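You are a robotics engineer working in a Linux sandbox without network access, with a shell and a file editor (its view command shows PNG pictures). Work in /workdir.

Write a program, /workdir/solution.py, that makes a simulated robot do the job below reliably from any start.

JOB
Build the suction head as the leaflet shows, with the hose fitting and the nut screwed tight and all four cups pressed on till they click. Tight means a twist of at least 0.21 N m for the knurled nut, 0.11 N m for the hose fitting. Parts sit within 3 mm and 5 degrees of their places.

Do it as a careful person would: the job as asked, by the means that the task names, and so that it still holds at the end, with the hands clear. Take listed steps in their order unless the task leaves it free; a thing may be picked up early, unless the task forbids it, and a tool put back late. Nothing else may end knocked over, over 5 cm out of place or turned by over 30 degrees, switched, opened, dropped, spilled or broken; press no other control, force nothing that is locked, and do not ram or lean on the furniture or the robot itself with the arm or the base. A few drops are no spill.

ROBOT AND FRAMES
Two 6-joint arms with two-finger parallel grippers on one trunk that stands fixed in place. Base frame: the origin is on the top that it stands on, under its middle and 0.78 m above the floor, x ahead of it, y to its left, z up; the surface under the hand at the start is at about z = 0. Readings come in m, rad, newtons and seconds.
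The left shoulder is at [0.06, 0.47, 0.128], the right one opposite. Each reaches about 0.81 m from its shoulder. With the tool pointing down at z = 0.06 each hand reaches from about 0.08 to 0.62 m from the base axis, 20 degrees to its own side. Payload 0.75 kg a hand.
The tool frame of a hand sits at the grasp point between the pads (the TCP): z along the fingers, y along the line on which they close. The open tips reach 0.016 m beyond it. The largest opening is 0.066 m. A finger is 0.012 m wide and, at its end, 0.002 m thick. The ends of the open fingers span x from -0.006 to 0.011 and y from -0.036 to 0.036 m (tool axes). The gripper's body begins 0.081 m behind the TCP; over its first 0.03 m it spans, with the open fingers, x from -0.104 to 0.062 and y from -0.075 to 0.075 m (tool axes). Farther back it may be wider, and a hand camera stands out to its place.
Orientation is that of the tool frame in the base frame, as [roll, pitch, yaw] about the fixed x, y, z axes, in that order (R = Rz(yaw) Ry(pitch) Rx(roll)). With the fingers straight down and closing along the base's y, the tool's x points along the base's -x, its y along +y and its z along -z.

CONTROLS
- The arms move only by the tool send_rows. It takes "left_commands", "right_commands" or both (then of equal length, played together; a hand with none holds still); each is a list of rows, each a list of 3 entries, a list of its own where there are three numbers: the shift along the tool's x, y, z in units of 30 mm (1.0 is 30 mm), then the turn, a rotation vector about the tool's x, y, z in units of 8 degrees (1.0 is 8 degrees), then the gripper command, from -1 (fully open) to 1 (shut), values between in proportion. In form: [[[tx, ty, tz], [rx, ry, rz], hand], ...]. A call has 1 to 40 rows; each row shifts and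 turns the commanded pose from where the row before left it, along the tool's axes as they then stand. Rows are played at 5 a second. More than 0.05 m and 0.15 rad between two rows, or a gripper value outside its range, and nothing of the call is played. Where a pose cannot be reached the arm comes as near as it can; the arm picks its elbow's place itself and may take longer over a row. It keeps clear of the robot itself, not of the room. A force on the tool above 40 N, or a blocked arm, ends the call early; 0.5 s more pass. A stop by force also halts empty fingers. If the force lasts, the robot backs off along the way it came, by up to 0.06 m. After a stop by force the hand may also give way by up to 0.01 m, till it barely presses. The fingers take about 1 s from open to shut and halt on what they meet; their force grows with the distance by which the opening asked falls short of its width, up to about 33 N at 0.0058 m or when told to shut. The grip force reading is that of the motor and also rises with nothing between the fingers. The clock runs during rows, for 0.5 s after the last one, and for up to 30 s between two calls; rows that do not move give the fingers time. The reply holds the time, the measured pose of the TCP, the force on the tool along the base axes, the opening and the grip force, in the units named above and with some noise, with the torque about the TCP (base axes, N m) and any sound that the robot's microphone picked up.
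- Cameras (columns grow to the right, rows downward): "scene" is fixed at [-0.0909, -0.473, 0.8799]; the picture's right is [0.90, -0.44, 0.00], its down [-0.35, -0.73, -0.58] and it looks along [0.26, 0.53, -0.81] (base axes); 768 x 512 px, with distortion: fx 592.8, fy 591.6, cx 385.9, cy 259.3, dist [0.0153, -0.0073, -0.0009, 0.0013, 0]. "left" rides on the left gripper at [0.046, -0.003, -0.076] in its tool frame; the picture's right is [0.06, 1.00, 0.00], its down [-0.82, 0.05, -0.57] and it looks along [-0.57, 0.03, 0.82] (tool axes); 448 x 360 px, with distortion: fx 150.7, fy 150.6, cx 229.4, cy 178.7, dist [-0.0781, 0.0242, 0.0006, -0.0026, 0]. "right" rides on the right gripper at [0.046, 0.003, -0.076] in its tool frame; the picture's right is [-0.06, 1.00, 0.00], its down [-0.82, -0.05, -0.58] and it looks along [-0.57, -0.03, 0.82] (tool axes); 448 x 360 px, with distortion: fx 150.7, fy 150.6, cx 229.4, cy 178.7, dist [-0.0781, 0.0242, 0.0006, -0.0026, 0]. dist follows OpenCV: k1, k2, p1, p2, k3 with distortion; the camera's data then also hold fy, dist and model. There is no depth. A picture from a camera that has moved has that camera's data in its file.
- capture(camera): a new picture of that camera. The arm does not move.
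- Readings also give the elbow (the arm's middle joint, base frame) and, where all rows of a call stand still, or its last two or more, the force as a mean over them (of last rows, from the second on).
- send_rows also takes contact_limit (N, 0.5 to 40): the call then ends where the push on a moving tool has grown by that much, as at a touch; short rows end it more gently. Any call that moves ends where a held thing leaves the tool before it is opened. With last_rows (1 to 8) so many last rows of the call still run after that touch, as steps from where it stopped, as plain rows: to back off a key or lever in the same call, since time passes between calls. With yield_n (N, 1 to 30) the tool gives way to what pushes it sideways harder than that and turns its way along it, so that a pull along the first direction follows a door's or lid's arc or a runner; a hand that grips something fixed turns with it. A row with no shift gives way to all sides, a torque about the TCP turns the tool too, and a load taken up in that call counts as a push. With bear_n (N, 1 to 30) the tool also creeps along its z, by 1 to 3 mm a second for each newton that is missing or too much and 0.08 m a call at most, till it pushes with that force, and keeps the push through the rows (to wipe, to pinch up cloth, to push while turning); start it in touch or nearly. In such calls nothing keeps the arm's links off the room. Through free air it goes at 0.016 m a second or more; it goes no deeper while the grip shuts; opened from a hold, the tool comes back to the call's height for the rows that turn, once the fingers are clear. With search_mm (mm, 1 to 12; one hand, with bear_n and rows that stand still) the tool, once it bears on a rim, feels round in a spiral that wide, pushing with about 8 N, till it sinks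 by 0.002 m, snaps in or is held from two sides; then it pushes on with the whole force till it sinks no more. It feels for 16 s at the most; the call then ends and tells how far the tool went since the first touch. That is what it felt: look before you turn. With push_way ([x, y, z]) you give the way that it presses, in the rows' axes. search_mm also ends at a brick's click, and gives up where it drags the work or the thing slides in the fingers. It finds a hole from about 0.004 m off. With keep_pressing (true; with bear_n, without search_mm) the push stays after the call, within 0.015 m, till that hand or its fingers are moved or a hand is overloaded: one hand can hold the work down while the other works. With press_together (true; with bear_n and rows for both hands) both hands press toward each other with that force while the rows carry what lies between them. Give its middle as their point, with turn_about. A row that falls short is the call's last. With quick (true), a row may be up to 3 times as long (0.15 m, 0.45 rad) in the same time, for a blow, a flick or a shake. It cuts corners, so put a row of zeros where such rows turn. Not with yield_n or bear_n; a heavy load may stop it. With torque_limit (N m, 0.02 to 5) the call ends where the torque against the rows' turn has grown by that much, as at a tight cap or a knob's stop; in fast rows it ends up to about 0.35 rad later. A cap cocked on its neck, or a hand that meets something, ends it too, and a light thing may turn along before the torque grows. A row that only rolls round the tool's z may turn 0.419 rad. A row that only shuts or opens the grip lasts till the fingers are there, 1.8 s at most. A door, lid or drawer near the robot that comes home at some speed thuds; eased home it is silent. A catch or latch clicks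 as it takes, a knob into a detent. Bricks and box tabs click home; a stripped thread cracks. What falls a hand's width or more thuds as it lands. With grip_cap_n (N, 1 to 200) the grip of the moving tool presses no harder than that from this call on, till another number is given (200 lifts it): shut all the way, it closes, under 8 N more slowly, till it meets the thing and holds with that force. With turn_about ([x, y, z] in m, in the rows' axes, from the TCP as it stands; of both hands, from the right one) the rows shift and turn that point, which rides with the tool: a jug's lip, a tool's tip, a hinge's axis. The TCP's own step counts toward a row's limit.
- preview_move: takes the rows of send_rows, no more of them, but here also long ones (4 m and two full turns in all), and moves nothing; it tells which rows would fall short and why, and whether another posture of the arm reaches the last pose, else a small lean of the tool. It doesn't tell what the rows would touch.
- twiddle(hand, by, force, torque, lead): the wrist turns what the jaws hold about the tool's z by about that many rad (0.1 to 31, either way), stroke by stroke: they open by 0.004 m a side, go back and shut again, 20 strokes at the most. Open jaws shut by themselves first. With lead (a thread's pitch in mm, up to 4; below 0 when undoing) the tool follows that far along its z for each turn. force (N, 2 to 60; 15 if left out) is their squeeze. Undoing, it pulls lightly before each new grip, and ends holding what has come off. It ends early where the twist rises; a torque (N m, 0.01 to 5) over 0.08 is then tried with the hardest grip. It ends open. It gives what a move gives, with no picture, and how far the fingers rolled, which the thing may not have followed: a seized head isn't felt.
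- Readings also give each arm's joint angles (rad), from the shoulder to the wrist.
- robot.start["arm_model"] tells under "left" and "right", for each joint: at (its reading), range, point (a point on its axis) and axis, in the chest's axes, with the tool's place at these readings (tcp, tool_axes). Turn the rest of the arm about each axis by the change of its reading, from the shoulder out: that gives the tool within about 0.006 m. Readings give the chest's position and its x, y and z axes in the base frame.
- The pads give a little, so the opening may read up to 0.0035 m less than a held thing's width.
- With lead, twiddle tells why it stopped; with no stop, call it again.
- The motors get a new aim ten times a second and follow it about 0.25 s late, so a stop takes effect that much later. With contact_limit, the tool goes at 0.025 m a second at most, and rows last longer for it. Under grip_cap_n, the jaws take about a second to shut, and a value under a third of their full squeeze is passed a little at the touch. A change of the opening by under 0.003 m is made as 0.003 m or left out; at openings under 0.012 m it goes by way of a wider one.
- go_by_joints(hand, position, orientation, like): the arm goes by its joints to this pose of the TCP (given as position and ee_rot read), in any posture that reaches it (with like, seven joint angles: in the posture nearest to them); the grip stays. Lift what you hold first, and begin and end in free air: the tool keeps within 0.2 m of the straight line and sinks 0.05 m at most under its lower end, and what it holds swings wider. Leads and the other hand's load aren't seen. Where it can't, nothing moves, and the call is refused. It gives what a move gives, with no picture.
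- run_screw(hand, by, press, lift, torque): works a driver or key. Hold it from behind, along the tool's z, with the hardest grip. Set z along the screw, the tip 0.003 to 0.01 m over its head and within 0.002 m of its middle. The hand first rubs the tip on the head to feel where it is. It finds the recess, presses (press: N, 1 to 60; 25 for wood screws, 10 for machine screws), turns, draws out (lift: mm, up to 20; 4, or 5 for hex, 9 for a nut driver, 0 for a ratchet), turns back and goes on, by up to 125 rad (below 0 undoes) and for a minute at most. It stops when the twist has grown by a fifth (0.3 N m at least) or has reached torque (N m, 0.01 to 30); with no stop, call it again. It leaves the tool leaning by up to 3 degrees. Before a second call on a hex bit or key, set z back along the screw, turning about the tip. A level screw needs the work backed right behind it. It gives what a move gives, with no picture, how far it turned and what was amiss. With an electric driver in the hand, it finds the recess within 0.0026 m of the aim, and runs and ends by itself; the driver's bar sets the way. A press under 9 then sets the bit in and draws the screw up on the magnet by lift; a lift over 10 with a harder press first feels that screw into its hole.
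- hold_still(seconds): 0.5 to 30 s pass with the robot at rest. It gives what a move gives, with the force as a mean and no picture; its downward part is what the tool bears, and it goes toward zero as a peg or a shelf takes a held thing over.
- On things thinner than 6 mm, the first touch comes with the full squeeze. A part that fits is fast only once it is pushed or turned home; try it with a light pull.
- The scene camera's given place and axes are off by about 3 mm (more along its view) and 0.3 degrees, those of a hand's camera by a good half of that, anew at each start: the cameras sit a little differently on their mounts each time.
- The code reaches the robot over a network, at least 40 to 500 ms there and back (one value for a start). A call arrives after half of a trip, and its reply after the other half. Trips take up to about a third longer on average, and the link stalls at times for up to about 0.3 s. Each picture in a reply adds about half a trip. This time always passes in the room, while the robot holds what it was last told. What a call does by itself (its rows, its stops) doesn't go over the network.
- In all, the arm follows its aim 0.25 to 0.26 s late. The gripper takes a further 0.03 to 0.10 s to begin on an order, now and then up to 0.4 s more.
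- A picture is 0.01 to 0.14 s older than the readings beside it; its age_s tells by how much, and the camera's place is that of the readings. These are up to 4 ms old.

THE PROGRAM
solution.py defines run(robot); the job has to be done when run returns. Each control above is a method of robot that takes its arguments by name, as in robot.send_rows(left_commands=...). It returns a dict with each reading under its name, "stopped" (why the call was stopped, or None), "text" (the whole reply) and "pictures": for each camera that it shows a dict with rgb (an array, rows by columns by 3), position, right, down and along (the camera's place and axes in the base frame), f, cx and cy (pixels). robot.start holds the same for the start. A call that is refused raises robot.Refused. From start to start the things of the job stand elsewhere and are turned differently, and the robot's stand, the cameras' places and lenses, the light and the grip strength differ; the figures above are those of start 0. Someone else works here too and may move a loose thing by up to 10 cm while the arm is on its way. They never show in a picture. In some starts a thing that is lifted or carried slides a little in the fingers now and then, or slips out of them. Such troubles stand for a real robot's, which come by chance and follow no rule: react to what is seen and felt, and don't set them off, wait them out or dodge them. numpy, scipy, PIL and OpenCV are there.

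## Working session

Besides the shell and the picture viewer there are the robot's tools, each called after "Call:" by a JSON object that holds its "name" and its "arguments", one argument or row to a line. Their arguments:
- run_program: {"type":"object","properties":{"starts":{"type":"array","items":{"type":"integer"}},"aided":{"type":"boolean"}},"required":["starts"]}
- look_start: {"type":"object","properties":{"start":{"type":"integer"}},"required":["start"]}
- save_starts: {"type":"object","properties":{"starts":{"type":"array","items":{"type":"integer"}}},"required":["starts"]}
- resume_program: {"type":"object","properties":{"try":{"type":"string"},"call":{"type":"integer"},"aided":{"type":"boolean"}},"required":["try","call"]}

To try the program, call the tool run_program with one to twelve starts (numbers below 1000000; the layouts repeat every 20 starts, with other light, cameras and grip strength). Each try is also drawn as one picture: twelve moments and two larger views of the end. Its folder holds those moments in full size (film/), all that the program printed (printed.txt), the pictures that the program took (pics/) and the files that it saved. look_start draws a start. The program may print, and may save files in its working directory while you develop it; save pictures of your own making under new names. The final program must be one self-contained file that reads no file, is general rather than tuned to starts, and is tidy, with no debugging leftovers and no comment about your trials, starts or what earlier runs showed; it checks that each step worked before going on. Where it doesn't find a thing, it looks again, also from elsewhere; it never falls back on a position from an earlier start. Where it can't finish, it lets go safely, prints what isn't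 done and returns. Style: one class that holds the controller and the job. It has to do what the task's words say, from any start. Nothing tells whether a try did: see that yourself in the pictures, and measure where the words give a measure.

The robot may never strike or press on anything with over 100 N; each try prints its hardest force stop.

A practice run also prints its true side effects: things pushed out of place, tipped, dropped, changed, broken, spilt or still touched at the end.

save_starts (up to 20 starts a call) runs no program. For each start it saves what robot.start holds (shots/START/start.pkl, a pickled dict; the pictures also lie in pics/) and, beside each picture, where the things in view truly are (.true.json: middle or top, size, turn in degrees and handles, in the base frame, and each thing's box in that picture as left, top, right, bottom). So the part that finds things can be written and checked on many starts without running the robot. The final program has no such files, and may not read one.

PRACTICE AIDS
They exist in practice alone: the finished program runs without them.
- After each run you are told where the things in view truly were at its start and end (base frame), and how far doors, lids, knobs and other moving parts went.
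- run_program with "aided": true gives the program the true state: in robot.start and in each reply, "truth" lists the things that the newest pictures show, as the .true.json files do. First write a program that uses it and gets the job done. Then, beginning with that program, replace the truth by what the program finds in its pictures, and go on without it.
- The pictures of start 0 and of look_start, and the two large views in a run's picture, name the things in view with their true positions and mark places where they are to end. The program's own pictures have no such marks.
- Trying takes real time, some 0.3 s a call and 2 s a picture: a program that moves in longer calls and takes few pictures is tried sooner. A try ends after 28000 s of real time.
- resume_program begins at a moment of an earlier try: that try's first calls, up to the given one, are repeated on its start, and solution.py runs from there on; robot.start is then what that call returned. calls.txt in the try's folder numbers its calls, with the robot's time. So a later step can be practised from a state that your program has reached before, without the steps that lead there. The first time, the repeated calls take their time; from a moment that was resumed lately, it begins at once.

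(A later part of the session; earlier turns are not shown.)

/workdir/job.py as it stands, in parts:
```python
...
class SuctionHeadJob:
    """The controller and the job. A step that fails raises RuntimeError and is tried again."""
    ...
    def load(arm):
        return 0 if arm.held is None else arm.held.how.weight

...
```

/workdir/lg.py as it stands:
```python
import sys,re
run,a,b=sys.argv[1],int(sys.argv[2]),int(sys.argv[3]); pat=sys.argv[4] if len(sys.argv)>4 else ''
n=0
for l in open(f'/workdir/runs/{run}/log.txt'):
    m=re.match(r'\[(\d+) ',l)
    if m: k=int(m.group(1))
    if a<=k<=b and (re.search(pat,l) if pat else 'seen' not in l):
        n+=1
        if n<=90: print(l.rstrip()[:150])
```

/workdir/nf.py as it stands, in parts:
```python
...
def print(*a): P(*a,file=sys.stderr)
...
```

```bash
cd /workdir && cat mv.py c3.py; ls runs/042_start174 runs/042_start174/pics | head -60; cat src/a_head.py | head -150
```

```text
"""mv.py run:n ... : raw pictures side by side"""
import sys,vw,cv2,numpy as np,os
ims=[]
for a in sys.argv[1:]:
    run,n=a.split(':'); run=run if '_' in run else '034_start'+run
    m,f,p=[x for x in vw.pairs(run) if x[0]>=int(n)][0]; im=cv2.imread(p); im=cv2.resize(im,(400,int(400*im.shape[0]/im.shape[1])),interpolation=cv2.INTER_AREA)
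    im=np.pad(im,((0,322-im.shape[0]),(0,0),(0,0))); cv2.putText(im,f'{run[-3:]} {m}',(3,14),0,.5,(0,255,0),1); ims.append(im)
while len(ims)%4: ims.append(ims[0]*0)
cv2.imwrite('v/a.png',np.vstack([np.hstack(ims[i:i+4]) for i in range(0,len(ims),4)]))
import sys,pickle,numpy as np
np.set_printoptions(precision=1,suppress=True,linewidth=200)
run,a,b=sys.argv[1],int(sys.argv[2]),int(sys.argv[3])
start,calls=pickle.load(open(f'runs/{run}/calls.pkl','rb'))
for n,k,kw,r in calls:
    if a<=n<=b:
        arm=[x for x in('left','right') if x+'_commands' in kw or kw.get('hand')==x or kw.get('camera')==x]
        if k=='capture' or not arm: print(n,k,kw); continue
        h=arm[0]; rows=kw.get(h+'_commands')
        s=np.sum([x[0] for x in rows],0)*30 if rows else ''
        print(n,k,h,len(rows or ()),s,{x:y for x,y in kw.items() if 'commands' not in x and k=='send_rows'} or '','pos',np.array(r[h+'_position'])*1000,'rot',np.degrees(r[h+'_ee_rot']),'F',np.array(r[h+'_force']),'gap',r[h+'_finger_gap'],(r['stopped'] or '')[:50],r.get('heard',''))
runs/042_start174:
calls.pkl
calls.txt
film
film.png
job_used.py
log.txt
pics
printed.txt
solution.py
st
truths.pkl

runs/042_start174/pics:
000_left.json
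000_left.png
000_right.json
000_right.png
000_scene.json
000_scene.png
007_scene.json
007_scene.png
009_left.json
009_left.png
012_left.json
012_left.png
014_left.json
014_left.png
016_left.json
016_left.png
019_left.json
019_left.png
023_right.json
023_right.png
025_right.json
025_right.png
027_right.json
027_right.png
030_right.json
030_right.png
032_right.json
032_right.png
038_right.json
038_right.png
041_right.json
041_right.png
043_right.json
043_right.png
047_right.json
047_right.png
054_right.json
054_right.png
081_right.json
081_right.png
085_right.json
085_right.png
097_scene.json
097_scene.png
098_scene.json
098_scene.png
"""Builds the suction head of the leaflet with a two-armed robot.

One Kalman filter holds the errors of both arms, the camera mounts and the poses of all
things, and is updated by fitting the things' edges to each picture. A sampling planner picks
grasps that keep clear of the rest. Each step is checked by sight or by feel, and tried again
where it failed.
"""
from operator import itemgetter
from types import SimpleNamespace

import cv2
import numpy as np
from scipy.spatial import ConvexHull
from scipy.spatial.transform import Rotation

MM, DEG = 1e-3, np.pi / 180
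EX, EY, EZ = np.eye(3)
DOWN = np.diag([-1.0, 1.0, -1.0])
OPEN = 66 * MM
MERIT = itemgetter(0)


class Record(SimpleNamespace):
    __eq__, __ne__, __hash__ = object.__eq__, object.__ne__, object.__hash__


# ---------------------------------------------------------------- geometry

def rot(vector):
    return cv2.Rodrigues(np.asarray(vector, float))[0]


def rotvec(R):
    return Rotation.from_matrix(R).as_rotvec()


def pose(R=np.eye(3), p=(0, 0, 0)):
    T = np.eye(4)
    T[:3, :3], T[:3, 3] = R, p
    return T


def inv(T):
    return pose(T[:3, :3].T, -T[:3, :3].T @ T[:3, 3])


def apply(T, points):
    return points @ np.swapaxes(T[..., :3, :3], -1, -2) + (T[..., None, :3, 3] if T.ndim > 2 else T[:3, 3])


def shifted(T, offset):
    T = T.copy()
    T[..., :3, 3] += offset
    return T


def moved(T, step):
    """T turned about its own origin and shifted, by a rotation vector and an offset."""
    return pose(rot(step[:3]) @ T[:3, :3], T[:3, 3] + step[3:])


def step_to(goal, T):
    return np.r_[rotvec(goal[:3, :3] @ T[:3, :3].T), goal[:3, 3] - T[:3, 3]]


def norm(v):
    return np.linalg.norm(v, axis=-1)


def unit(v):
    return v / (norm(v)[..., None] + 1e-12)


def angle(a, b):
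    return np.arccos(np.clip(unit(a) @ unit(b), -1, 1))


def swing(a, b):
    """The shortest rotation that takes direction a to direction b."""
    return rot(unit(np.cross(a, b)) * angle(a, b))


def skew(v):
    return np.array([[0, -v[2], v[1]], [v[2], 0, -v[0]], [-v[1], v[0], 0]])


def spread(turn, shift):
    """Standard deviations of a pose from degrees and millimetres, each one number or three."""
    return np.r_[np.ones(3) * turn * DEG, np.ones(3) * shift * MM]


def turns(axis, angles):
    """Rotation matrices about the y (1) or z (2) axis."""
    R = np.zeros(np.shape(angles) + (3, 3))
    i, j = (axis + 1) % 3, (axis + 2) % 3
    R[..., axis, axis] = 1
    R[..., i, i] = R[..., j, j] = np.cos(angles)
    R[..., j, i], R[..., i, j] = np.sin(angles), -np.sin(angles)
    return R


def pointing(tilts, spins):
    """Tool poses by tilt against the vertical and by turn about it."""
    tilt, spin = np.meshgrid(tilts, spins, indexing='ij')
    poses = np.tile(np.eye(4), tilt.shape + (1, 1))
    poses[..., :3, :3] = turns(2, spin) @ DOWN @ turns(1, -tilt)
    return poses


# ---------------------------------------------------------------- shapes (given in mm)

def convex(points):
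    points = np.array(points, float) * MM
    planes = np.unique(ConvexHull(points).equations.round(7), axis=0)
    return Record(points=points, planes=planes)


def slab(xs, ys, zs):
    return convex([(x, y, z) for x in xs for y in ys for z in zs])


def drum(r0, z0, r1, z1, x=0, sides=20):
    a = (np.arange(sides) + 0.5) * 2 * np.pi / sides
    return convex(np.vstack([np.c_[x + r * np.cos(a), r * np.sin(a), z + 0 * a] for r, z in ((r0, z0), (r1, z1))]))


def line(a, b, count):
    """Edge samples: rows of a point and a tangent."""
    a, b = np.array(a) * MM, np.array(b) * MM
    return np.c_[np.linspace(a, b, 2 * count + 1)[1::2], np.tile(unit(b - a), (count, 1))]


def ring(x, y, z, r, count=14):
    a = np.arange(count) * 2 * np.pi / count
    return np.c_[np.c_[x + r * np.cos(a), y + r * np.sin(a), z + 0 * a] * MM, -np.sin(a), np.cos(a), 0 * a]


def rim(xs, ys, zs, pitch):
    """The top edges of a slab; the last column is the height of the side below them."""
    corners = [(xs[0], ys[0]), (xs[1], ys[0]), (xs[1], ys[1]), (xs[0], ys[1])]
    rows = np.vstack([line((*a, zs[1]), (*b, zs[1]), int(norm(np.subtract(a, b)) / pitch))
                      for a, b in zip(corners, corners[1:] + corners[:1])])
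    return np.c_[rows, np.full(len(rows), (zs[1] - zs[0]) * MM)]


def shape(pieces, edges=(), **more):
    points = np.vstack([piece.points for piece in pieces])
    edges = np.vstack([np.pad(e, ((0, 0), (0, 7 - e.shape[1]))) for e in edges] + [np.zeros((0, 7))])
    underside = (edges[:, :3] - edges[:, 6:] * EZ)[edges[:, 6] > 0]
    skin = np.vstack([points[::1 + len(points) // 100], underside, underside[::4] * [1, 0, 1]])
```

```bash
cd /workdir && sed -n 150,400p src/a_head.py
```

```text
    skin = np.vstack([points[::1 + len(points) // 100], underside, underside[::4] * [1, 0, 1]])
    return Record(pieces=pieces, edges=edges, skin=skin, low=points.min(0), high=points.max(0),
                  middle=(points.min(0) + points.max(0)) / 2, **more)


def turned(profile, pieces=(), edges=(), coloured=slice(None), **more):
    """A round part from (radius, height, radius, height) sections; rests are the tilts at which it can lie."""
    drums = [drum(*section) for section in profile]
    rings = [ring(0, 0, z, r, int(2.5 * r)) for r, z in np.unique(np.reshape(profile, (-1, 2)), axis=0)]
    return shape(drums + list(pieces), rings + list(edges), profile=np.array(profile, float),
                 coloured=shape(drums[coloured] or drums), tinted=len(drums[coloured]) > 0, **more)


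def ridges(prism):
    """The edges of an upright prism."""
    low, high = np.split(prism.points / MM, 2)
    return [line(a, b, 5) for starts, ends in ((low, np.roll(low, 1, 0)), (high, np.roll(high, 1, 0)), (low, high))
            for a, b in zip(starts, ends)]


BORES, PORT = (-84, -44, 44, 84), 122
BOARD = (-130, 130), (-330, 330), (0, 6)
RACK = (-84, -56), (125, 291), (6, 23)
BLOCK = (-108, 138), (-28, 28), (-32, 0)
GASKET = (-102, 102), (-23, 23), (0, 3)
PLATE = (-102, 102), (-22, 22), (0, 8)
RAILS = [slab((43, 107), (y - 3, y + 3), (0, 14)) for y in (-188, -62, 62, 188)]
HEXAGON = drum(12.7, 7, 12.7, 21.7, sides=6)
SHAPES = dict(
    board=shape([slab(*BOARD[:2], (-12, 6)), slab(*RACK)] + RAILS,
                [rim(*BOARD, 8), rim(*RACK, 5)] + [ring(-70, 208 + y, 23, 6.1) for y in (-67.5, -22.5, 22.5, 67.5)]),
    block=shape([slab(*BLOCK), drum(4, 0, 4, 29, sides=8), drum(2.5, 0, 2.5, 7, -22, 8), drum(2.5, 0, 2.5, 7, 22, 8)],
                [rim(*BLOCK, 4)] + [ring(x, 0, 0, 6.3) for x in BORES + (PORT,)]),
    gasket=shape([slab(*GASKET)], [rim(*GASKET, 4)] + [ring(x, 0, 3, 6.2) for x in BORES] + [ring(0, 0, 3, 4.6)]),
    plate=shape([slab(*PLATE)], [rim(*PLATE, 4)] + [ring(x, 0, 8, 5.4) for x in BORES] + [ring(0, 0, 8, 4.7)]),
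    stem=turned([(5.8, 0, 5.8, 16), (9.3, 16, 9.3, 21), (4.9, 21, 4.9, 46), (3.7, 46, 3.7, 56)], rests=(0, 92)),
    cup=turned([(8.7, 0, 8.7, 11), (8.7, 11, 13.2, 15), (13.2, 15, 10.2, 18.5), (10.2, 18.5, 15, 26)],
               rests=(0, 73, 180)),
    nut=turned([(9.1, 0, 9.1, 5.5), (14.7, 5.5, 14.7, 20)], [], [ring(0, 0, z, 4, 12) for z in (0, 20)], slice(0),
               rests=(0, 24, 44, 90, 180)),
    fitting=turned([(5.6, 0, 5.6, 7), (8, 22, 8, 30), (9, 30, 9, 33)], [HEXAGON], ridges(HEXAGON), slice(2, 3),
                   rests=(0, 55, 90, 180)),
    # What stands behind the board (the leaflet on its stand, and stock), in the board's frame.
    backdrop=shape([convex([(x, y, z) for x, z in ((132, 0), (335, 0), (335, 270), (264, 270)) for y in (-25, 425)]),
                    slab((185, 265), (-115, -15), (0, 70)), slab((250, 450), (-520, -200), (0, 115))]),
    trunk=shape([drum(58, 0, 58, 60, sides=12), drum(24, 60, 24, 420, sides=12)]),
    foot=shape([drum(107, 0, 107, 160, sides=12), drum(107, 160, 70, 225, sides=12)]))

# One finger with the jaws shut, and the gripper's body, in the tool frame.
FINGER = [[(9.8, 0, 16.3), (0, 0, 15.6), (9.8, 2, 16.3), (0, 2, 15.6), (19.5, 26, -36.5), (21, 5.3, -38),
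           (-25.4, 6.9, -53.4), (-20, 26, -50)],
          [(x, y, z) for x in (-19, 24) for y, z in ((6, -39), (31, -38), (36, -50), (36, -76), (8, -76))]]
FINGER_EDGES = [((9.75, 0.06, 16.41), (0.03, -0.25, 15.38), 4), ((-1.2, 0.1, 11.9), (-22.9, 6.1, -46.5), 20),
                ((10.2, 1.4, 13.8), (14.6, 13, -10.1), 14)]
BODY = (-104, 62), (-75, 75), (-135, -81)
WRIST = shape([slab(*BODY), slab((-35, 35), (-35, 35), (-230, -135))])


def jaws(gap):
    """The two fingers at an opening."""
    def side(points, sign):
        return (np.array(points) + [0, gap / MM / 2, 0]) * [1, sign, 1]
    return shape([convex(side(piece, s)) for piece in FINGER for s in (-1, 1)],
                 [line(side(a, s), side(b, s), n) for a, b, n in FINGER_EDGES for s in (-1, 1)])


def hand_points(gap):
    """Points on the fingers and on the gripper's body, for checks of clearance."""
    wedge, root = np.array(FINGER[0], float), np.array(FINGER[1], float)
    ribs = [np.linspace(wedge[a], wedge[b], 7) for a, b in ((0, 5), (1, 6), (2, 4), (3, 7))]
    finger = np.vstack(ribs + [(ribs[0] + ribs[1]) / 2, (ribs[2] + ribs[3]) / 2, root]) + [0, gap / MM / 2, 0]
    body = [(x, y, z) for x in np.linspace(*BODY[0], 7) for y in np.linspace(*BODY[1], 7) for z in BODY[2]
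            if z == BODY[2][1] or x in BODY[0] or y in BODY[1]]
    return (np.vstack([finger, finger * [1, -1, 1], body]) + [0, 0, 2]) * MM


def distance(form, points, reach=30 * MM):
    """Distance of points from a shape; beyond reach it is only a lower bound."""
    x, y, z = (abs(points[..., k] - form.middle[k]) - (form.high - form.low)[k] / 2 for k in range(3))
    result = np.maximum(np.maximum(x, y), z)
    near = result < reach
    if near.any():
        close = np.vstack([points[near].T, np.ones(near.sum())])
        result[near] = np.min([(piece.planes @ close).max(0) for piece in form.pieces], 0)
    return result


def hides(form, eye, points, margin):
    """Which points the shape, grown by a margin, hides from the eye."""
    hidden = np.zeros(len(points), bool)
    rays = points - eye
    near = norm(np.cross(unit(rays), form.middle - eye)) < norm(form.high - form.low) / 2 + 2 * MM
    for piece in form.pieces if near.any() else ():
        slope = rays[near] @ piece.planes[:, :3].T + 1e-12
        t = (margin - piece.planes[:, 3] - piece.planes[:, :3] @ eye) / slope
        enter, leave = np.where(slope < 0, t, 0).max(1), np.where(slope > 0, t, 9).min(1)
        hidden[near] |= (enter < leave) & (enter < 1 - (2.5 * abs(margin) + MM) / norm(rays[near]))
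    return hidden


def outline(form, eye):
    """The edges of a round part that an eye sees: points, normals across the view, and on which side its colour is."""
    side = unit(np.cross(EZ, eye))
    flanks = [line(s * r0 * side + z0 * EZ, s * r1 * side + z1 * EZ, int(np.ceil((z1 - z0) / 2.5)))
              for r0, z0, r1, z1 in form.profile for s in (-1, 1)]
    edges = np.vstack([form.edges[:, :6]] + flanks)
    edges = edges[~hides(form, eye, edges[:, :3], -0.15 * MM)]
    points, normals = edges[:, :3], np.cross(edges[:, 3:], unit(edges[:, :3] - eye))
    beside = np.vstack([points + s * 0.7 * MM * unit(normals) for s in (-1, 1)])
    inner, outer = np.split(hides(form.coloured, eye, 3 * beside - 2 * eye, 0) * form.tinted, 2)
    return points, normals, inner.astype(float) - outer


# ---------------------------------------------------------------- pictures

def project(lens, points):
    depth = np.maximum(points[..., 2], 2 * MM)
    x, y = np.clip(points[..., 0] / depth, -4, 4), np.clip(points[..., 1] / depth, -4, 4)
    k1, k2, p1, p2, k3 = lens.dist
    r2 = x * x + y * y
    gain = 1 + r2 * (k1 + r2 * (k2 + r2 * k3))
    return np.stack([lens.fx * (x * gain + 2 * p1 * x * y + p2 * (r2 + 2 * x * x)) + lens.cx,
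                     lens.fy * (y * gain + p1 * (r2 + 2 * y * y) + 2 * p2 * x * y) + lens.cy], -1)


def sample(image, pixels, how=cv2.INTER_LINEAR):
    """The image at a two-dimensional array of pixel positions; zero outside."""
    return cv2.remap(image, pixels.astype(np.float32), None, how)


def within(mask, pixels):
    return sample(mask.view(np.uint8), pixels[None], cv2.INTER_NEAREST)[0] > 0 if len(pixels) else np.zeros(0, bool)


def silhouette(view, hulls, grow=0):
    """The mask of convex bodies, each given by its corners in the camera's frame."""
    mask = np.zeros(view.image.shape[:2], np.uint8)
    for points in hulls:
        if points[:, 2].min() > 5 * MM:
            corners = np.round(project(view.lens, points) * 8).astype(np.int32)
            cv2.fillConvexPoly(mask, cv2.convexHull(corners), 1, shift=3)
    return cv2.dilate(mask, np.ones((2 * grow + 1,) * 2)) > 0


def blur(image, sigma):
    return cv2.GaussianBlur(image, (0, 0), sigma)


def ramp(value, zero, one):
    return np.clip((value - zero) / (one - zero), 0, 1)


def edge_maps(image):
    """How clearly each pixel is an edge across each of eight directions."""
    smooth = blur(np.sqrt(image + 0.01), 0.8).reshape(*image.shape[:2], -1)
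    gx, gy = (cv2.Sobel(smooth, -1, a, 1 - a).reshape(smooth.shape) / 8 for a in (1, 0))
    xx, xy, yy = (np.einsum('ijk,ijk->ij', a, b) for a, b in ((gx, gx), (gx, gy), (gy, gy)))
    power = xx + yy + 1e-9
    maps = []
    for a in np.arange(8) * np.pi / 8:
        c, s = np.float32(np.cos(a)), np.float32(np.sin(a))
        share = np.square((xx * c * c + 2 * xy * c * s + yy * s * s) / power)
        maps.append(share * share * power / (power + np.float32(0.025 ** 2)))
    return maps


def edge_field(image, colour):
    """For each pixel: the doubled direction of its edge, whatever the contrast, and the fall of a colour."""
    smooth = np.log(blur(image, 0.7) + 0.05)
    gx, gy = (cv2.Sobel(smooth, -1, a, 1 - a) / 8 for a in (1, 0))
    xx, xy, yy = ((a * b).sum(2) for a, b in ((gx, gx), (gx, gy), (gy, gy)))
    level = cv2.dilate(xx + yy, np.ones((3, 3))) + np.float32(0.05 ** 2)
    return np.dstack([(xx - yy) / level, 2 * xy / level] + [cv2.Sobel(colour, -1, a, 1 - a) / -3 for a in (1, 0)])


def nearest_edges(image, pixels, normals, reach):
    """Offset and strength of the best edge along each normal, within reach pixels."""
    steps = np.arange(-reach - 1, reach + 1.01, 0.5)
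    along = pixels[:, None] + steps[None, :, None] * normals[:, None]
    sideways = (normals[:, ::-1] * [1, -1])[:, None]
    profile = sum(sample(image, along + k * sideways, cv2.INTER_CUBIC) for k in (-0.8, 0, 0.8)) / 3
    change = profile[:, :-2] - profile[:, 2:]
    slope = norm(change)
    middle = slope[:, 1:-1]
    merit = ((middle >= slope[:, :-2]) & (middle > slope[:, 2:])) * middle / (middle + 0.04)
    merit = merit * np.exp(-0.5 * (steps[2:-2] / reach) ** 2)
    best, rows = merit.argmax(1) + 1, np.arange(len(pixels))
    before, peak, after = (slope[rows, best + k] for k in (-1, 0, 1))
    found = merit.max(1) > 0
    offset = steps[best + 1] + 0.25 * (before - after) / np.minimum(before - 2 * peak + after, -1e-9)
    return np.where(found, offset, 0), peak * found


# ---------------------------------------------------------------- arm kinematics

def forward(arm, q):
    """Tool pose, joint axes and points on them, for joint angles (also for many at once)."""
    R1 = turns(2, q[..., 0])
    R3 = R1 @ turns(1, q[..., 1] + q[..., 2])
    R4 = R3 @ turns(2, q[..., 3])
    R = R4 @ turns(1, q[..., 4]) @ turns(2, q[..., 5])
    elbow = arm.shoulder + (R1 @ turns(1, q[..., 1] + arm.bend))[..., 2] * arm.lengths[0]
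    wrist = elbow + R3[..., 2] * arm.lengths[1]
    T = np.zeros(q.shape[:-1] + (4, 4))
    T[..., :3, :3], T[..., :3, 3], T[..., 3, 3] = R, wrist + R[..., 2] * arm.lengths[2], 1
    axes = np.stack([R1[..., 2], R1[..., 1], R1[..., 1], R3[..., 2], R4[..., 1], R[..., 2]], -2)
    shoulder = arm.shoulder + 0 * elbow
    return T, axes, np.stack([shoulder, shoulder, elbow, wrist, wrist, wrist], -2)


def inverse(arm, T):
    """Joint angles with the elbow up and the wrist bent down; not a number where out of reach."""
    upper, fore, hand = arm.lengths
    w = T[..., :3, 3] - hand * T[..., :3, 2] - arm.shoulder
    span = np.where(norm(w) < upper + fore, norm(w), np.nan)
    q1 = np.arctan2(w[..., 1], w[..., 0])
    lean = np.arctan2(norm(w[..., :2]), w[..., 2])
    q2 = lean - np.arccos(np.clip((upper ** 2 + span ** 2 - fore ** 2) / (2 * upper * span), -1, 1)) - arm.bend
    q23 = lean + np.arccos(np.clip((fore ** 2 + span ** 2 - upper ** 2) / (2 * fore * span), -1, 1))
    R = np.swapaxes(turns(2, q1) @ turns(1, q23), -1, -2) @ T[..., :3, :3]
    return np.stack([q1, q2, q23 - q2, np.arctan2(R[..., 1, 2], R[..., 0, 2]), np.arccos(np.clip(R[..., 2, 2], -1, 1)),
                     np.arctan2(R[..., 2, 1], -R[..., 2, 0])], -1)


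def gravity(arm, q):
    """Rough torques of the arm's own weight about its joints."""
    T, axes, points = forward(arm, q)
    masses = ((1, 0.8, 0.35 * points[1] + 0.65 * points[2]), (2, 0.32, 0.67 * points[2] + 0.33 * points[3]),
              (3, 0.41, 0.17 * points[2] + 0.83 * points[3]), (5, 0.77, apply(T, np.array([-10, 0, -100]) * MM)))
    torque = np.zeros(6)
    for last, mass, centre in masses:
        lever = centre - points[:last + 1]
        torque[:last + 1] += 9.81 * mass * (axes[:last + 1, 1] * lever[:, 0] - axes[:last + 1, 0] * lever[:, 1])
    return torque


def joint_errors(arm, q):
    """The matrix that takes an arm's error terms (offsets, sag, slack) to errors of its joints."""
    torque = gravity(arm, q)
    return np.hstack([np.eye(6), np.diag(torque)[:, 1:5], np.diag(np.tanh(torque / 0.03))[:, 3:]])
```

View /workdir/runs/042_start174/film.png

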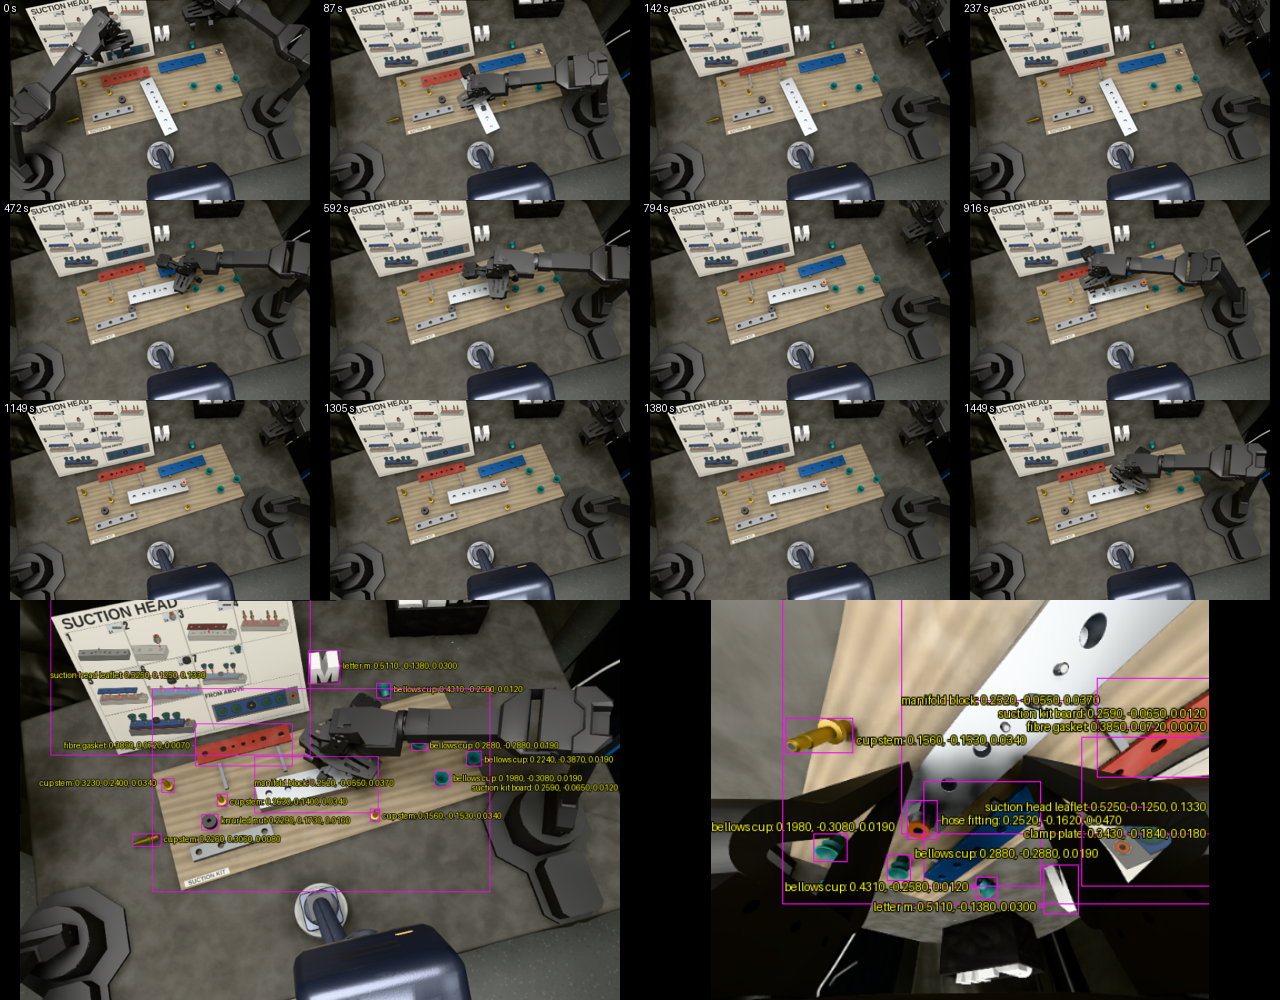

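```bash
cd /workdir && cat > j1.py <<'E'
import sys,pickle,numpy as np
np.set_printoptions(precision=2,suppress=True,linewidth=200)
run,a,b=sys.argv[1],int(sys.argv[2]),int(sys.argv[3])
start,calls=pickle.load(open(f'runs/{run}/calls.pkl','rb'))
for n,k,kw,r in calls:
    if a<=n<=b and k!='capture':
        h=sys.argv[4]; rows=kw.get(h+'_commands')
        print(n,k,'clock',r['clock'],'q',np.array(r[h+'_joint angles']),'T',r[h+'_ft_torque'])
        if rows and len(sys.argv)>5:
            for x in rows[:int(sys.argv[5])]: print('     ',np.array(x[0])*30,np.array(x[1])*8)
        if r['stopped']: print('   ',r['text'][:400].replace('\n',' | '))
E
python3 j1.py 042_start174 45 52 right 6; cat src/b_core.py | sed -n 1,140p
```

```text
45 send_rows clock 87.0 q [1.27 0.39 0.   1.55 0.02 1.21 1.14] T [0.4, -0.09, 0.02]
      [-0.08  0.41 -5.99] [0. 0. 0.]
      [-0.08  0.41 -5.99] [0. 0. 0.]
      [-0.08  0.41 -5.99] [0. 0. 0.]
      [-0.08  0.41 -5.99] [0. 0. 0.]
      [-0.08  0.41 -5.99] [0. 0. 0.]
      [-0.08  0.41 -5.99] [0. 0. 0.]
46 send_rows clock 92.0 q [1.22 0.83 0.   0.51 0.02 1.88 0.89] T [0.13, -0.16, 0.01]
      [-1.41  0.17 10.75] [ 2.29  1.01 -0.1 ]
      [-3.62  4.75 -8.97] [-0.02 -0.02 -0.  ]
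      [-3.62  4.74 -8.97] [-0.02 -0.02 -0.  ]
      [-3.61  4.73 -8.97] [-0.02 -0.02 -0.  ]
      [-3.61  4.72 -8.97] [-0.02 -0.02 -0.  ]
      [-3.6   4.71 -8.97] [-0.02 -0.02 -0.  ]
    clock: 92.0 | left_position: [0.2659, 0.4629, 0.2394] | left_ee_rot: [-3.117, 0.035, 2.772] | left_force: [0.4, -0.4, 0.0] | left_ft_torque: [-0.02, 0.02, -0.03] | left_finger_gap: 0.066 | left_finger_force: 0.1 | left_joint angles: [0.0, -0.522, 0.0, 2.021, 0.035, 1.62, -0.37] | left_elbow: [-0.038, 0.4699, 0.4181] | right_position: [0.2442, 0.0366, 0.1576] | right_ee_rot: [-3.098, -0.058, -2.817] | right_force: [-5.8
47 go_by_joints clock 92.9 q [1.22 0.83 0.   0.52 0.02 1.87 0.89] T [0.32, -0.2, 0.0]
48 send_rows clock 94.5 q [1.21 0.84 0.   0.62 0.02 1.81 0.77] T [0.29, -0.18, 0.01]
      [-0.92 -3.23  5.5 ] [ 0.21  0.1  -3.81]
      [-0.86 -2.65  0.91] [-0.25 -0.2  -3.45]
      [-0.53 -3.18  1.14] [-0.26 -0.24 -3.79]
      [-0.06 -3.09  1.16] [-0.22 -0.23 -3.44]
      [ 0.41 -3.57  1.41] [-0.22 -0.27 -3.79]
      [ 0.85 -3.35  1.4 ] [-0.18 -0.26 -3.44]
    clock: 94.5 | left_position: [0.2659, 0.4629, 0.2394] | left_ee_rot: [-3.117, 0.035, 2.772] | left_force: [0.4, -0.6, 0.1] | left_ft_torque: [-0.01, 0.0, 0.0] | left_finger_gap: 0.066 | left_finger_force: 0.1 | left_joint angles: [0.0, -0.522, 0.0, 2.021, 0.035, 1.62, -0.37] | left_elbow: [-0.038, 0.4699, 0.4181] | right_position: [0.2465, 0.031, 0.1192] | right_ee_rot: [-3.063, -0.108, -2.709] | right_force: [-8.0, -2
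49 go_by_joints clock 95.3 q [1.21 0.84 0.   0.64 0.02 1.8  0.77] T [0.38, -0.19, -0.01]
50 send_rows clock 96.7 q [1.2  0.84 0.   0.74 0.02 1.76 0.75] T [0.01, 0.1, 0.01]
      [-0.68 -9.82  4.31] [ 0.55  0.51 -0.04]
      [-1.12 -9.21 -1.18] [ 0.04 -0.01  0.  ]
      [ 1.62 -0.49 -1.91] [-0.41 -0.45 -3.75]
      [ 1.71 -0.44 -1.86] [-0.38 -0.47 -3.75]
      [ 1.8  -0.38 -1.81] [-0.35 -0.5  -3.75]
      [ 1.74 -0.29 -1.62] [-0.29 -0.47 -3.43]
    clock: 96.7 | left_position: [0.2659, 0.4629, 0.2394] | left_ee_rot: [-3.117, 0.035, 2.772] | left_force: [0.9, -0.3, -0.1] | left_ft_torque: [0.0, -0.01, -0.01] | left_finger_gap: 0.066 | left_finger_force: 0.1 | left_joint angles: [0.0, -0.522, 0.0, 2.021, 0.035, 1.62, -0.37] | left_elbow: [-0.038, 0.4699, 0.4181] | right_position: [0.2488, 0.0171, 0.0827] | right_ee_rot: [-3.011, -0.161, -2.707] | right_force: [-5.4
51 go_by_joints clock 97.5 q [1.2  0.85 0.   0.75 0.02 1.76 0.75] T [-0.16, 0.22, 0.01]
52 send_rows clock 99.4 q [1.2  0.85 0.   0.81 0.02 1.75 0.75] T [-0.08, -0.14, 0.01]
      [ 5.82 -2.1  -3.25] [ 0.24  0.42 -0.05]
      [ 5.36 -3.1  -7.86] [ 0.01  0.02 -0.  ]
      [ 5.36 -3.1  -7.86] [ 0.01  0.02 -0.  ]
      [ 5.36 -3.1  -7.86] [ 0.01  0.02 -0.  ]
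      [ 5.36 -3.1  -7.86] [ 0.01  0.02 -0.  ]
      [ 5.36 -3.1  -7.86] [ 0.01  0.02 -0.  ]
    clock: 99.4 | left_position: [0.2659, 0.4629, 0.2394] | left_ee_rot: [-3.117, 0.035, 2.772] | left_force: [-0.1, -0.2, -0.3] | left_ft_torque: [0.01, -0.02, 0.01] | left_finger_gap: 0.066 | left_finger_force: 0.1 | left_joint angles: [0.0, -0.522, 0.0, 2.021, 0.035, 1.62, -0.37] | left_elbow: [-0.038, 0.4699, 0.4181] | right_position: [0.2415, 0.0067, 0.0628] | right_ee_rot: [-2.969, -0.21, -2.714] | right_force: [-6.9


# Colours, from the logarithms of red to green, of brightness and of blue to green, each beside the board's wood.
LIKENESS = dict(
    board=lambda red, light, blue: ramp(light, -0.5, -0.25) * ramp(abs(blue), 0.09, 0.04),
    block=lambda red, light, blue: ramp(light, -0.45, -0.1) * ramp(blue, 0.05, 0.15) * ramp(abs(red + 0.1), 0.4, 0.25),
    gasket=lambda red, light, blue: ramp(red, 0.25, 0.6) * ramp(blue, -0.55, -0.35),
    plate=lambda red, light, blue: ramp(red, -0.2, -0.45) * ramp(blue, 0.35, 0.52),
    stem=lambda red, light, blue: ramp(blue - 0.15 * light, -0.12, -0.6) * ramp(red + 0.2 * blue, 0.15, 0.05),
    cup=lambda red, light, blue: ramp(red, -0.25, -0.7) * ramp(blue, 0.5, 0.35),
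    nut=lambda red, light, blue: ramp(light - cv2.blur(light, (61, 61)), -0.3, -0.7) * ramp(abs(red + 0.1), 0.45, 0.3),
    fitting=lambda red, light, blue: ramp(red + 0.2 * blue + 0.05 * light, 0.1, 0.3))
WOOD, WOOD_ON_TABLE = np.float32([0.1, -0.55, -0.2]), np.float32([0.065, 0.55, -0.09])
ARM_ERRORS = np.r_[0.012, 0.015, 0.02, 0.035, 0.035, 0.035, 0.003, 0.005, 0.015, 0.015, 0.003, 0.003, 0.003]
ARM_DRIFT = spread(0.15, 0.6)
DESCENT = np.r_[0, 0, 0, -4 * MM * EZ]
SOFTNESS = np.array([0, 2.7, 1.75, 0, 0, 0]) * 1e-3
FRICTION, STRAIGHT_WRIST, RESERVE = 3.5, 0.3, np.array([0, 0, 0, 0.2, 0, 0.3])
# Where the left hand looks from in a survey: x, y, z, and yaw and tilt in degrees. The right hand mirrors it.
SURVEY = ((0.19, 0.26, 0.17, 0, 0), (0.30, 0.24, 0.17, -15, 10), (0.26, 0.06, 0.16, -35, 10),
          (0.19, 0.05, 0.15, -10, -5), (0.24, 0.17, 0.12, -90, 15))
PAD, FINGERTIP = np.array([3, 0, 12]) * MM, np.array([5, 0, 18.3]) * MM
NO_TILT, SLIGHT_TILTS = np.zeros(1), np.arange(-20, 21, 5) * DEG
TILTS, ALL_TILTS = np.arange(-60, 61, 5) * DEG, np.arange(-180, 180, 10) * DEG
NOWHERE = pose(p=-EZ)
# The planes that bound the work area; the first is the table's top.
FENCE = np.array([[0, 0, 1, 0], [-1, 0, 0, 0.71], [0, -1, 0, 0.63], [0, 1, 0, 0.63], [-0.56, -0.83, 0, 0.8],
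                  [-0.56, 0.83, 0, 0.8]])


def handling(height, gaps, opening, squeeze, seat=0, entry=0, slack=3.5, start=0, pitch=0, twist=0, weight=0):
    """How a kind of thing is held and mounted (mm, N, N m).

    Its seat is a height on the block. It meets the block at entry above that, its thread catches at start, and it may
    be let go at slack above where it comes to rest.
    """
    return Record(height=height * MM, gaps=np.array(gaps) * MM, opening=opening * MM, squeeze=squeeze, seat=seat * MM,
                  entry=entry * MM, slack=slack * MM, start=start * MM, pitch=pitch * MM, twist=twist, weight=weight)


KINDS = dict(
    block=handling(-22, (51, 59), 66, 200, weight=6),
    fitting=handling(17, (18, 27), 40, 200, -7.5, 7.5, 2, start=4.5, pitch=1.5, twist=0.19),
    gasket=handling(-2, (42, 49), 56, 14, 0, 29),
    stem=handling(33, (6, 12), 28, 200, -13, 16, 8),
    plate=handling(-1, (40, 47), 54, 200, 8, 35),
    nut=handling(12, (25, 32), 44, 200, 16, 13, 3, start=7, pitch=1.25, twist=0.32),
    cup=handling(16, (14, 32), 44, 15, 34, 9, 4.5))
AROUND = np.vstack([np.zeros(3), np.eye(3), -np.eye(3)]) * 15 * MM


def tint(image, sigma=0.6):
    logs = np.log(blur(image, sigma) + 0.03)
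    return logs - logs[..., 1:2] * np.float32([1, 0, 1])


def likeness(image, wood, kind):
    """For each pixel, from 0 to 1, how much its colour is that of a kind of thing."""
    return LIKENESS[kind](*np.moveaxis(tint(image) - wood, 2, 0)).astype(np.float32)


class SuctionHeadJob:
    """The controller and the job. A step that fails raises RuntimeError and is tried again."""

    def __init__(self, robot):
        self.robot = robot
        self.x, self.P = np.zeros(0), np.zeros((0, 0))
        self.things = []
        self.arms = [self.make_arm(name) for name in ('left', 'right')]
        self.scene = self.make_camera('scene', None, np.eye(4), spread(0.35, 3.5))
        self.add('trunk', None, np.eye(4))
        for arm in self.arms:
            self.add('foot', None, pose(p=arm.shoulder * [1, 1, 0]))
        self.sounds, self.target, self.bad_poses = [], NOWHERE, []
        self.board_top = BOARD[2][1] * MM
        self.slabs = [self.add(kind, None, NOWHERE, np.zeros(6)) for kind in ('board', 'block', 'gasket', 'plate')]
        self.board, self.block, self.gasket, self.plate = self.slabs
        self.backdrop = self.add('backdrop', self.board, np.eye(4))
        self.parts = [self.add(kind, None, NOWHERE) for kind in ['fitting', 'nut'] + 4 * ['stem', 'cup']]
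        self.fitting, self.nut = self.parts[:2]
        self.stems, self.cups = self.parts[2::2], self.parts[3::2]
        self.surveyed = self.block_ready = False
        self.read(robot.start)

    # ------------------------------------------------------------ the model of the room

    def new_states(self, sigma):
        start = len(self.x)
        self.x, self.P = np.r_[self.x, 0 * sigma], np.pad(self.P, (0, len(sigma)))
        self.P[start:, start:] = np.diag(sigma ** 2)
        return slice(start, len(self.x))

    def make_arm(self, name):
        start = self.robot.start
        model, real = start['arm_model'][name], [0, 1, 3, 4, 5, 6]
        points, axes, at = (np.array(model[key])[real] for key in ('point', 'axis', 'at'))
        upper, fore, hand = points[2] - points[1], points[4] - points[2], model['tcp'] - points[4]
        signs = np.sign([axes[0, 2], 1, 1, axes[3] @ fore, 1, axes[5] @ hand])
        arm = Record(kind='arm', name=name, parent=None, signs=signs, shoulder=points[1] + start['chest position'],
                     lengths=norm(np.array([upper, fore, hand])), q=at * signs,
                     bend=np.arctan2(upper @ np.cross(axes[1], EZ), upper[2]) - at[1],
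                     limits=np.sort(np.array(model['range'])[real] * signs[:, None]),
                     errors=self.new_states(ARM_ERRORS), slot=self.new_states(ARM_DRIFT),
                     synced=False, parked=False, pace=1.0, offset=np.zeros(6), gap=OPEN, asked=OPEN, held=None)
        arm.base = arm.command = self.tool_reading(start, name)
        arm.camera = self.make_camera(name, arm, inv(arm.base), spread(0.25, 1.8))
        arm.fingers = Record(kind='fingers', parent=arm, base=np.eye(4), slot=None, shape=jaws(OPEN))
        return arm

    def make_camera(self, name, parent, to_parent, sigma):
        picture = self.robot.start['pictures'][name]
        R = Rotation.from_matrix(np.array([picture[key] for key in ('right', 'down', 'along')]).T).as_matrix()
        lens = Record(fx=picture['f'], fy=picture['fy'], cx=picture['cx'], cy=picture['cy'],
                      dist=np.array(picture['dist'], float))
        return Record(kind='camera', name=name, parent=parent, base=to_parent @ pose(R, picture['position']),
                      slot=self.new_states(sigma), lens=lens, wood=WOOD, checks=0)

    def add(self, kind, parent, base, sigma=None):
        """A new thing, at a pose in its parent's frame; without sigma it is fixed there."""
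        thing = Record(kind=kind, shape=SHAPES[kind], parent=parent, base=base, lost=base[2, 3] < 0,
                       slot=None if sigma is None else self.new_states(sigma), how=KINDS.get(kind),
                       aim=None, seat=None, fast=False, turned=0.0, attempts=0, misses=[], guess=(0.3, None))
        self.things.append(thing)
        return thing

    def put(self, thing, parent, base, sigma):
        """Forgets where a thing was, and gives it a pose in its parent's frame."""
        thing.parent, thing.base, thing.lost = parent, base, False
        self.x[thing.slot] = self.P[thing.slot] = self.P[:, thing.slot] = 0
        self.loosen(thing, sigma)

    def lose(self, thing):
        thing.misses.append(self.where(thing))
        thing.parent, thing.base, thing.lost, thing.seat = None, NOWHERE, True, None

    def loosen(self, thing, sigma):
        self.P[thing.slot, thing.slot] += np.diag(sigma ** 2)

    def hand_over(self, thing, parent, sigma=spread(0.5, 0.7)):
        """From now on the thing moves with another parent; what is known of its pose is kept."""
```

```bash
cd /workdir && cat > j2.py <<'E'
"""block carries: elbow angle and stops"""
import sys,pickle,glob,numpy as np
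np.set_printoptions(precision=2,suppress=True,linewidth=200)
for f in sorted(glob.glob('runs/0[34]*/calls.pkl')):
    try: start,calls=pickle.load(open(f,'rb'))
    except Exception: continue
    out=[]
    for n,k,kw,r in calls:
        if k!='send_rows': continue
        for h in('left','right'):
            if h+'_commands' in kw and .051<r[h+'_finger_gap']<.059 and kw[h+'_commands'][-1][2]>.9:
                q=r[h+'_joint angles']; st=bool(r['stopped']) and 'force' in r['stopped']
                out.append((q[3],st,len(kw[h+'_commands'])))
    if out: print(f[5:17],'min q3 %.2f'%min(o[0] for o in out),'stops',[round(o[0],2) for o in out if o[1]])
E
python3 j2.py | head -70; python3 - <<'E'
import sys; sys.path.insert(0,'/workdir')
import pickle,job,numpy as np
class R: start=pickle.load(open('/workdir/shots/0/start.pkl','rb'))
J=job.SuctionHeadJob(R); a=J.arms[1]; print(a.bend,a.lengths,a.limits)
E
```

```text
030_start65/ min q3 0.86 stops []
030_start67/ min q3 0.95 stops [1.23, 1.21, 1.18, 1.17, 1.16, 1.15, 1.14, 1.13, 1.1, 1.1, 1.1, 1.07, 1.08]
030_start68/ min q3 1.25 stops []
030_start69/ min q3 1.08 stops []
033_start69/ min q3 0.56 stops [0.75, 0.97, 1.12]
033_start72/ min q3 1.61 stops []
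033_start73/ min q3 1.53 stops []
033_start74/ min q3 1.25 stops []
034_start78/ min q3 1.23 stops []
034_start79/ min q3 1.68 stops []
034_start85/ min q3 0.61 stops [1.03, 0.61]
034_start87/ min q3 1.09 stops []
034_start88/ min q3 1.25 stops []
034_start92/ min q3 1.67 stops []
038_start105 min q3 0.69 stops []
038_start107 min q3 1.01 stops [1.45, 1.01, 1.14, 1.15, 1.15, 1.32]
038_start118 min q3 1.20 stops [1.27]
039_start108 min q3 1.25 stops []
039_start125 min q3 0.62 stops [1.04, 0.67]
039_start127 min q3 1.13 stops []
039_start129 min q3 0.62 stops [0.83, 1.07]
039_start133 min q3 1.10 stops []
039_start138 min q3 1.23 stops []
041_start149 min q3 0.62 stops [0.85, 1.07]
041_start153 min q3 1.60 stops []
041_start154 min q3 1.22 stops []
041_start158 min q3 1.24 stops []
041_start159 min q3 1.68 stops []
041_start165 min q3 0.82 stops []
041_start169 min q3 0.55 stops [0.7, 0.88, 1.02, 1.14]
042_start129 min q3 0.76 stops []
042_start133 min q3 1.54 stops []
042_start172 min q3 1.67 stops []
042_start174 min q3 0.41 stops [0.51, 0.62, 0.74, 0.81, 0.72, 0.53, 0.66, 0.71, 0.56, 0.65, 0.75]
042_start178 min q3 1.24 stops []
042_start179 min q3 1.68 stops []
0.19601575733586643 [0.30585398 0.29996643 0.19972454] [[-3.05433  3.05433]
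 [-1.81514  1.22173]
 [ 0.03491  3.10669]
 [-3.05433  3.05433]
 [-1.8326   2.19911]
 [-3.05433  3.05433]]
```

```bash
cd /workdir && python3 lg.py 042_start175 140 260 | grep -v shows | head -50; echo; python3 lg.py 042_start123 500 720 | grep -v shows| grep -v spot | head -70
```

```text
[141 288s]    shut 45.5
[141 288s] take gasket gap 0.0455 centred by -0.86
[142 288s]    load gasket [ 4.6  0.  18.5] [-9.9 -0. ]
[143 290s] route 5 -1.84
[144 293s] INJECT gasket 0.78 [229.8 -68.9 107.1]
[146 299s] TROUBLE the gasket was dropped on purpose
[147 300s] STEP recover cpu 33
[151 308s] seek gasket scene 0.97 [188.6 -65.    7.1]
[155 314s]    refit gasket 169.0 0.25
[155 314s] make sure gasket False False
[157 318s] seek gasket scene 0.97 [188.6 -65.3   6.6]
[180 351s] STEP lay on the gasket cpu 38
[184 358s] drag gasket left [-15.   0.   0.]
[191 381s]    approach left 2 [ 0.4 -0.5  0.9]
[200 403s] TROUBLE the gasket cannot be brought to its place
[201 405s] STEP recover cpu 44
[229 445s] STEP lay the block ready cpu 46
[233 453s] block at [246.2 -84.9  37.4] [-0.2 -0.1]
[233 453s] TROUBLE the block has no good place
[234 459s] STEP recover cpu 51

[502 1067s] fetch plate right 3.09 0.00011459665254114654
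[506 1076s]    approach right 14 [-0.6  0.2 -1.2]
[510 1083s]    approach right 0 [0.  0.7 1.3]
[512 1086s]    shut 43.8
[512 1086s] take plate gap 0.0438 centred by 0.34
[513 1086s]    load plate [ 4.  -0.1 16.7] [0.2 0.3]
[516 1096s]    load plate [ 3.9 -0.1 16.2] [-0.6  0.3]
[518 1098s]    load plate [ 4.2 -0.1 16. ] [-0.5  0.4]
[520 1103s]    approach right 43.0 [-1.2  0.7 -2.3]
[521 1103s]    load plate [ 4.2 -0.1 16.1] [-0.5  0.3]
[523 1108s]    approach right 37.0 [-0.9 -0.4 -0.8]
[523 1108s] line up plate
[527 1120s] shake 0 from 25.49 to 24.99 [-1.5 -0.4 33. ]
[528 1125s] shake 1 from 24.99 to 14.72 [ 1.1 -0.5 22.8]
[531 1131s] sunk plate -0.18 0.0
[535 1137s] mounted plate [0.6 0.3] -0.41 [ 0.1 -0.4 -0. ]
[536 1139s] STEP put on the nut cpu 82
[540 1146s] inspect nut 134 0.31 [ 283.1 -181.1   41. ] [ 4.2  1.3 -0. ] 180
[540 1146s] move nut right 2.24 140.0 [ 325.1 -244.1   20.5]
[544 1159s]    approach right 14 [-2.1  0.3 -0.9]
[548 1166s]    approach right 0 [-0.9  0.6 -0.4]
[550 1170s]    shut 18.9
[550 1170s] TROUBLE the nut is not in the fingers
[551 1171s] STEP recover cpu 86
[579 1222s] STEP put on the nut cpu 90
[583 1229s]    fits [(175, 0.36), (-1, 0.15)]
[583 1229s] inspect nut 175 0.36 [ 283.6 -181.    41. ] [0.2 0.1 0. ] 180
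[583 1229s] move nut right 2.1 130.0 [ 348.4 -217.    20.5]
[587 1243s]    approach right 14 [-2.2 -0.3 -0.7]
[591 1251s]    approach right 0 [0.4 0.1 0.4]
[593 1254s]    shut 19.0
[593 1254s] TROUBLE the nut is not in the fingers
[594 1255s] STEP recover cpu 95
[622 1307s] STEP put on the nut cpu 97
[626 1316s] inspect nut 128 0.31 [ 283.8 -181.7   41. ] [ 0.4 -0.8  0. ] 180
[626 1316s] move nut right 2.12 130.0 [ 348.1 -197.    20.5]
[628 1324s] TROUBLE the nut is not where it was
[629 1326s] STEP recover cpu 100
[657 1378s] STEP put on the nut cpu 102
[661 1387s] inspect nut 128 0.31 [ 283.7 -182.1   41. ] [-0.1 -0.5  0. ] 180
[661 1387s] move nut right 2.04 140.0 [ 325.2 -243.9   20.5]
[665 1399s]    approach right 14 [-2.1 -0.7 -0.7]
[669 1406s]    approach right 0 [-0.6  0.   0.2]
[671 1409s]    shut 19.0
[671 1409s] TROUBLE the nut is not in the fingers
[672 1410s] STEP recover cpu 106
[700 1459s] STEP put on the nut cpu 107
[704 1466s]    fits [(160, 0.35), (55, 0.25)]
[704 1466s] inspect nut 160 0.35 [ 284.9 -180.9   41. ] [ 1.2  1.3 -0. ] 180
[704 1466s] move nut right 1.9 130.0 [ 348.2 -197.    20.5]
[709 1486s]    approach right 14 [-1.8 -0.3 -0.1]
[713 1494s]    approach right 0 [0.2 0.1 0.5]
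[715 1497s]    shut 19.0
[715 1497s] TROUBLE the nut is not in the fingers
```

```bash
cd /workdir && python3 lg.py 042_start123 0 540 nut | head -40; python3 mv.py 042_start123:538 042_start123:540 042_start123:543 042_start123:546 042_start172:524 042_start172:526 042_start172:529 042_start172:532; python3 lg.py 042_start172 485 580 | grep -v shows | head -40
```

```text
[28 52s] spot nut [ 359.4 -230.5   12. ] 0.39 52 0.24 81
[28 52s] spot nut [166.3  96.6  12. ] 0.33 268 0.55 0
[28 52s] spot nut [  71.6 -271.3   34. ] 0.32 44 0.39 68
[28 52s] spot nut [ 302.9 -117.6   12. ] 0.31 102 0.25 180
[179 426s]    shows nut 123 0.4 [0.1 0.5 0.7]
[312 687s]    shows nut 584 0.05 [-1.7 -2.7  0.1]
[312 687s] spot nut [ 287.7 -194.7   12. ] 0.4 134 0.31 180
[312 687s] spot nut [ 517.7 -405.6   12. ] 0.38 11 0.2 140
[312 687s] spot nut [403.7 368.3  12. ] 0.32 16 0.19 90
[312 687s] spot nut [ 552.5 -214.5   12. ] 0.28 2 0.19 46
[497 1054s]    shows nut 979 0.29 [ 0.3  1.2 -3. ]
[536 1139s] STEP put on the nut cpu 82
[540 1146s] inspect nut 134 0.31 [ 283.1 -181.1   41. ] [ 4.2  1.3 -0. ] 180
[540 1146s] move nut right 2.24 140.0 [ 325.1 -244.1   20.5]
[486 853s]    approach left 0 [-0.8  0.4  0.1]
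[488 855s]    shut 28.2
[488 855s] take nut gap 0.0282 centred by -0.08818703156339372
[491 860s] INJECT nut 1 [304.  -18.3  32. ]
[493 862s] TROUBLE the nut was dropped on purpose
[494 863s] STEP recover cpu 61
[521 903s] spot nut [ 576.7 -489.9   12. ] 0.41 8 0.17 76
[521 903s] spot nut [ 348.9 -310.3   12. ] 0.27 60 0.21 180
[521 903s] spot nut [270.2  74.6  22. ] 0.25 10 0.16 21
[521 903s] spot nut [ 236.8 -367.    12. ] 0.24 98 0.23 180
[522 910s] STEP put on the nut cpu 69
[526 915s]    fits [(113, 0.29), (70, 0.24)]
[526 915s] inspect nut 113 0.29 [ 222.7 -361.5   44. ] [-2.7 -4.4  0. ] 180
[526 915s] move nut right 2.03 130.0 [ 355.8 -189.8   20.6]
[530 926s]    approach right 14 [-0.4  0.6  0.4]
[534 932s]    approach right 0 [ 1.  -0.6  0.8]
[536 935s]    shut 18.6
[536 935s] TROUBLE the nut is not in the fingers
[537 936s] STEP recover cpu 74
[565 972s] STEP put on the nut cpu 75
[569 976s]    fits [(118, 0.3), (73, 0.24)]
[569 976s] inspect nut 118 0.3 [ 223.1 -363.    44. ] [ 0.5 -1.5  0.1] 180
[569 976s] move nut right 2.01 130.0 [ 355.7 -189.8   20.6]
[569 976s] route 5 -2.32
[573 989s]    approach right 14 [ 0.3 -0.4  1. ]
[577 995s]    approach right 0 [ 0.1  1.  -0.3]
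[579 997s]    shut 18.6
[579 997s] TROUBLE the nut is not in the fingers
[580 998s] STEP recover cpu 80
```

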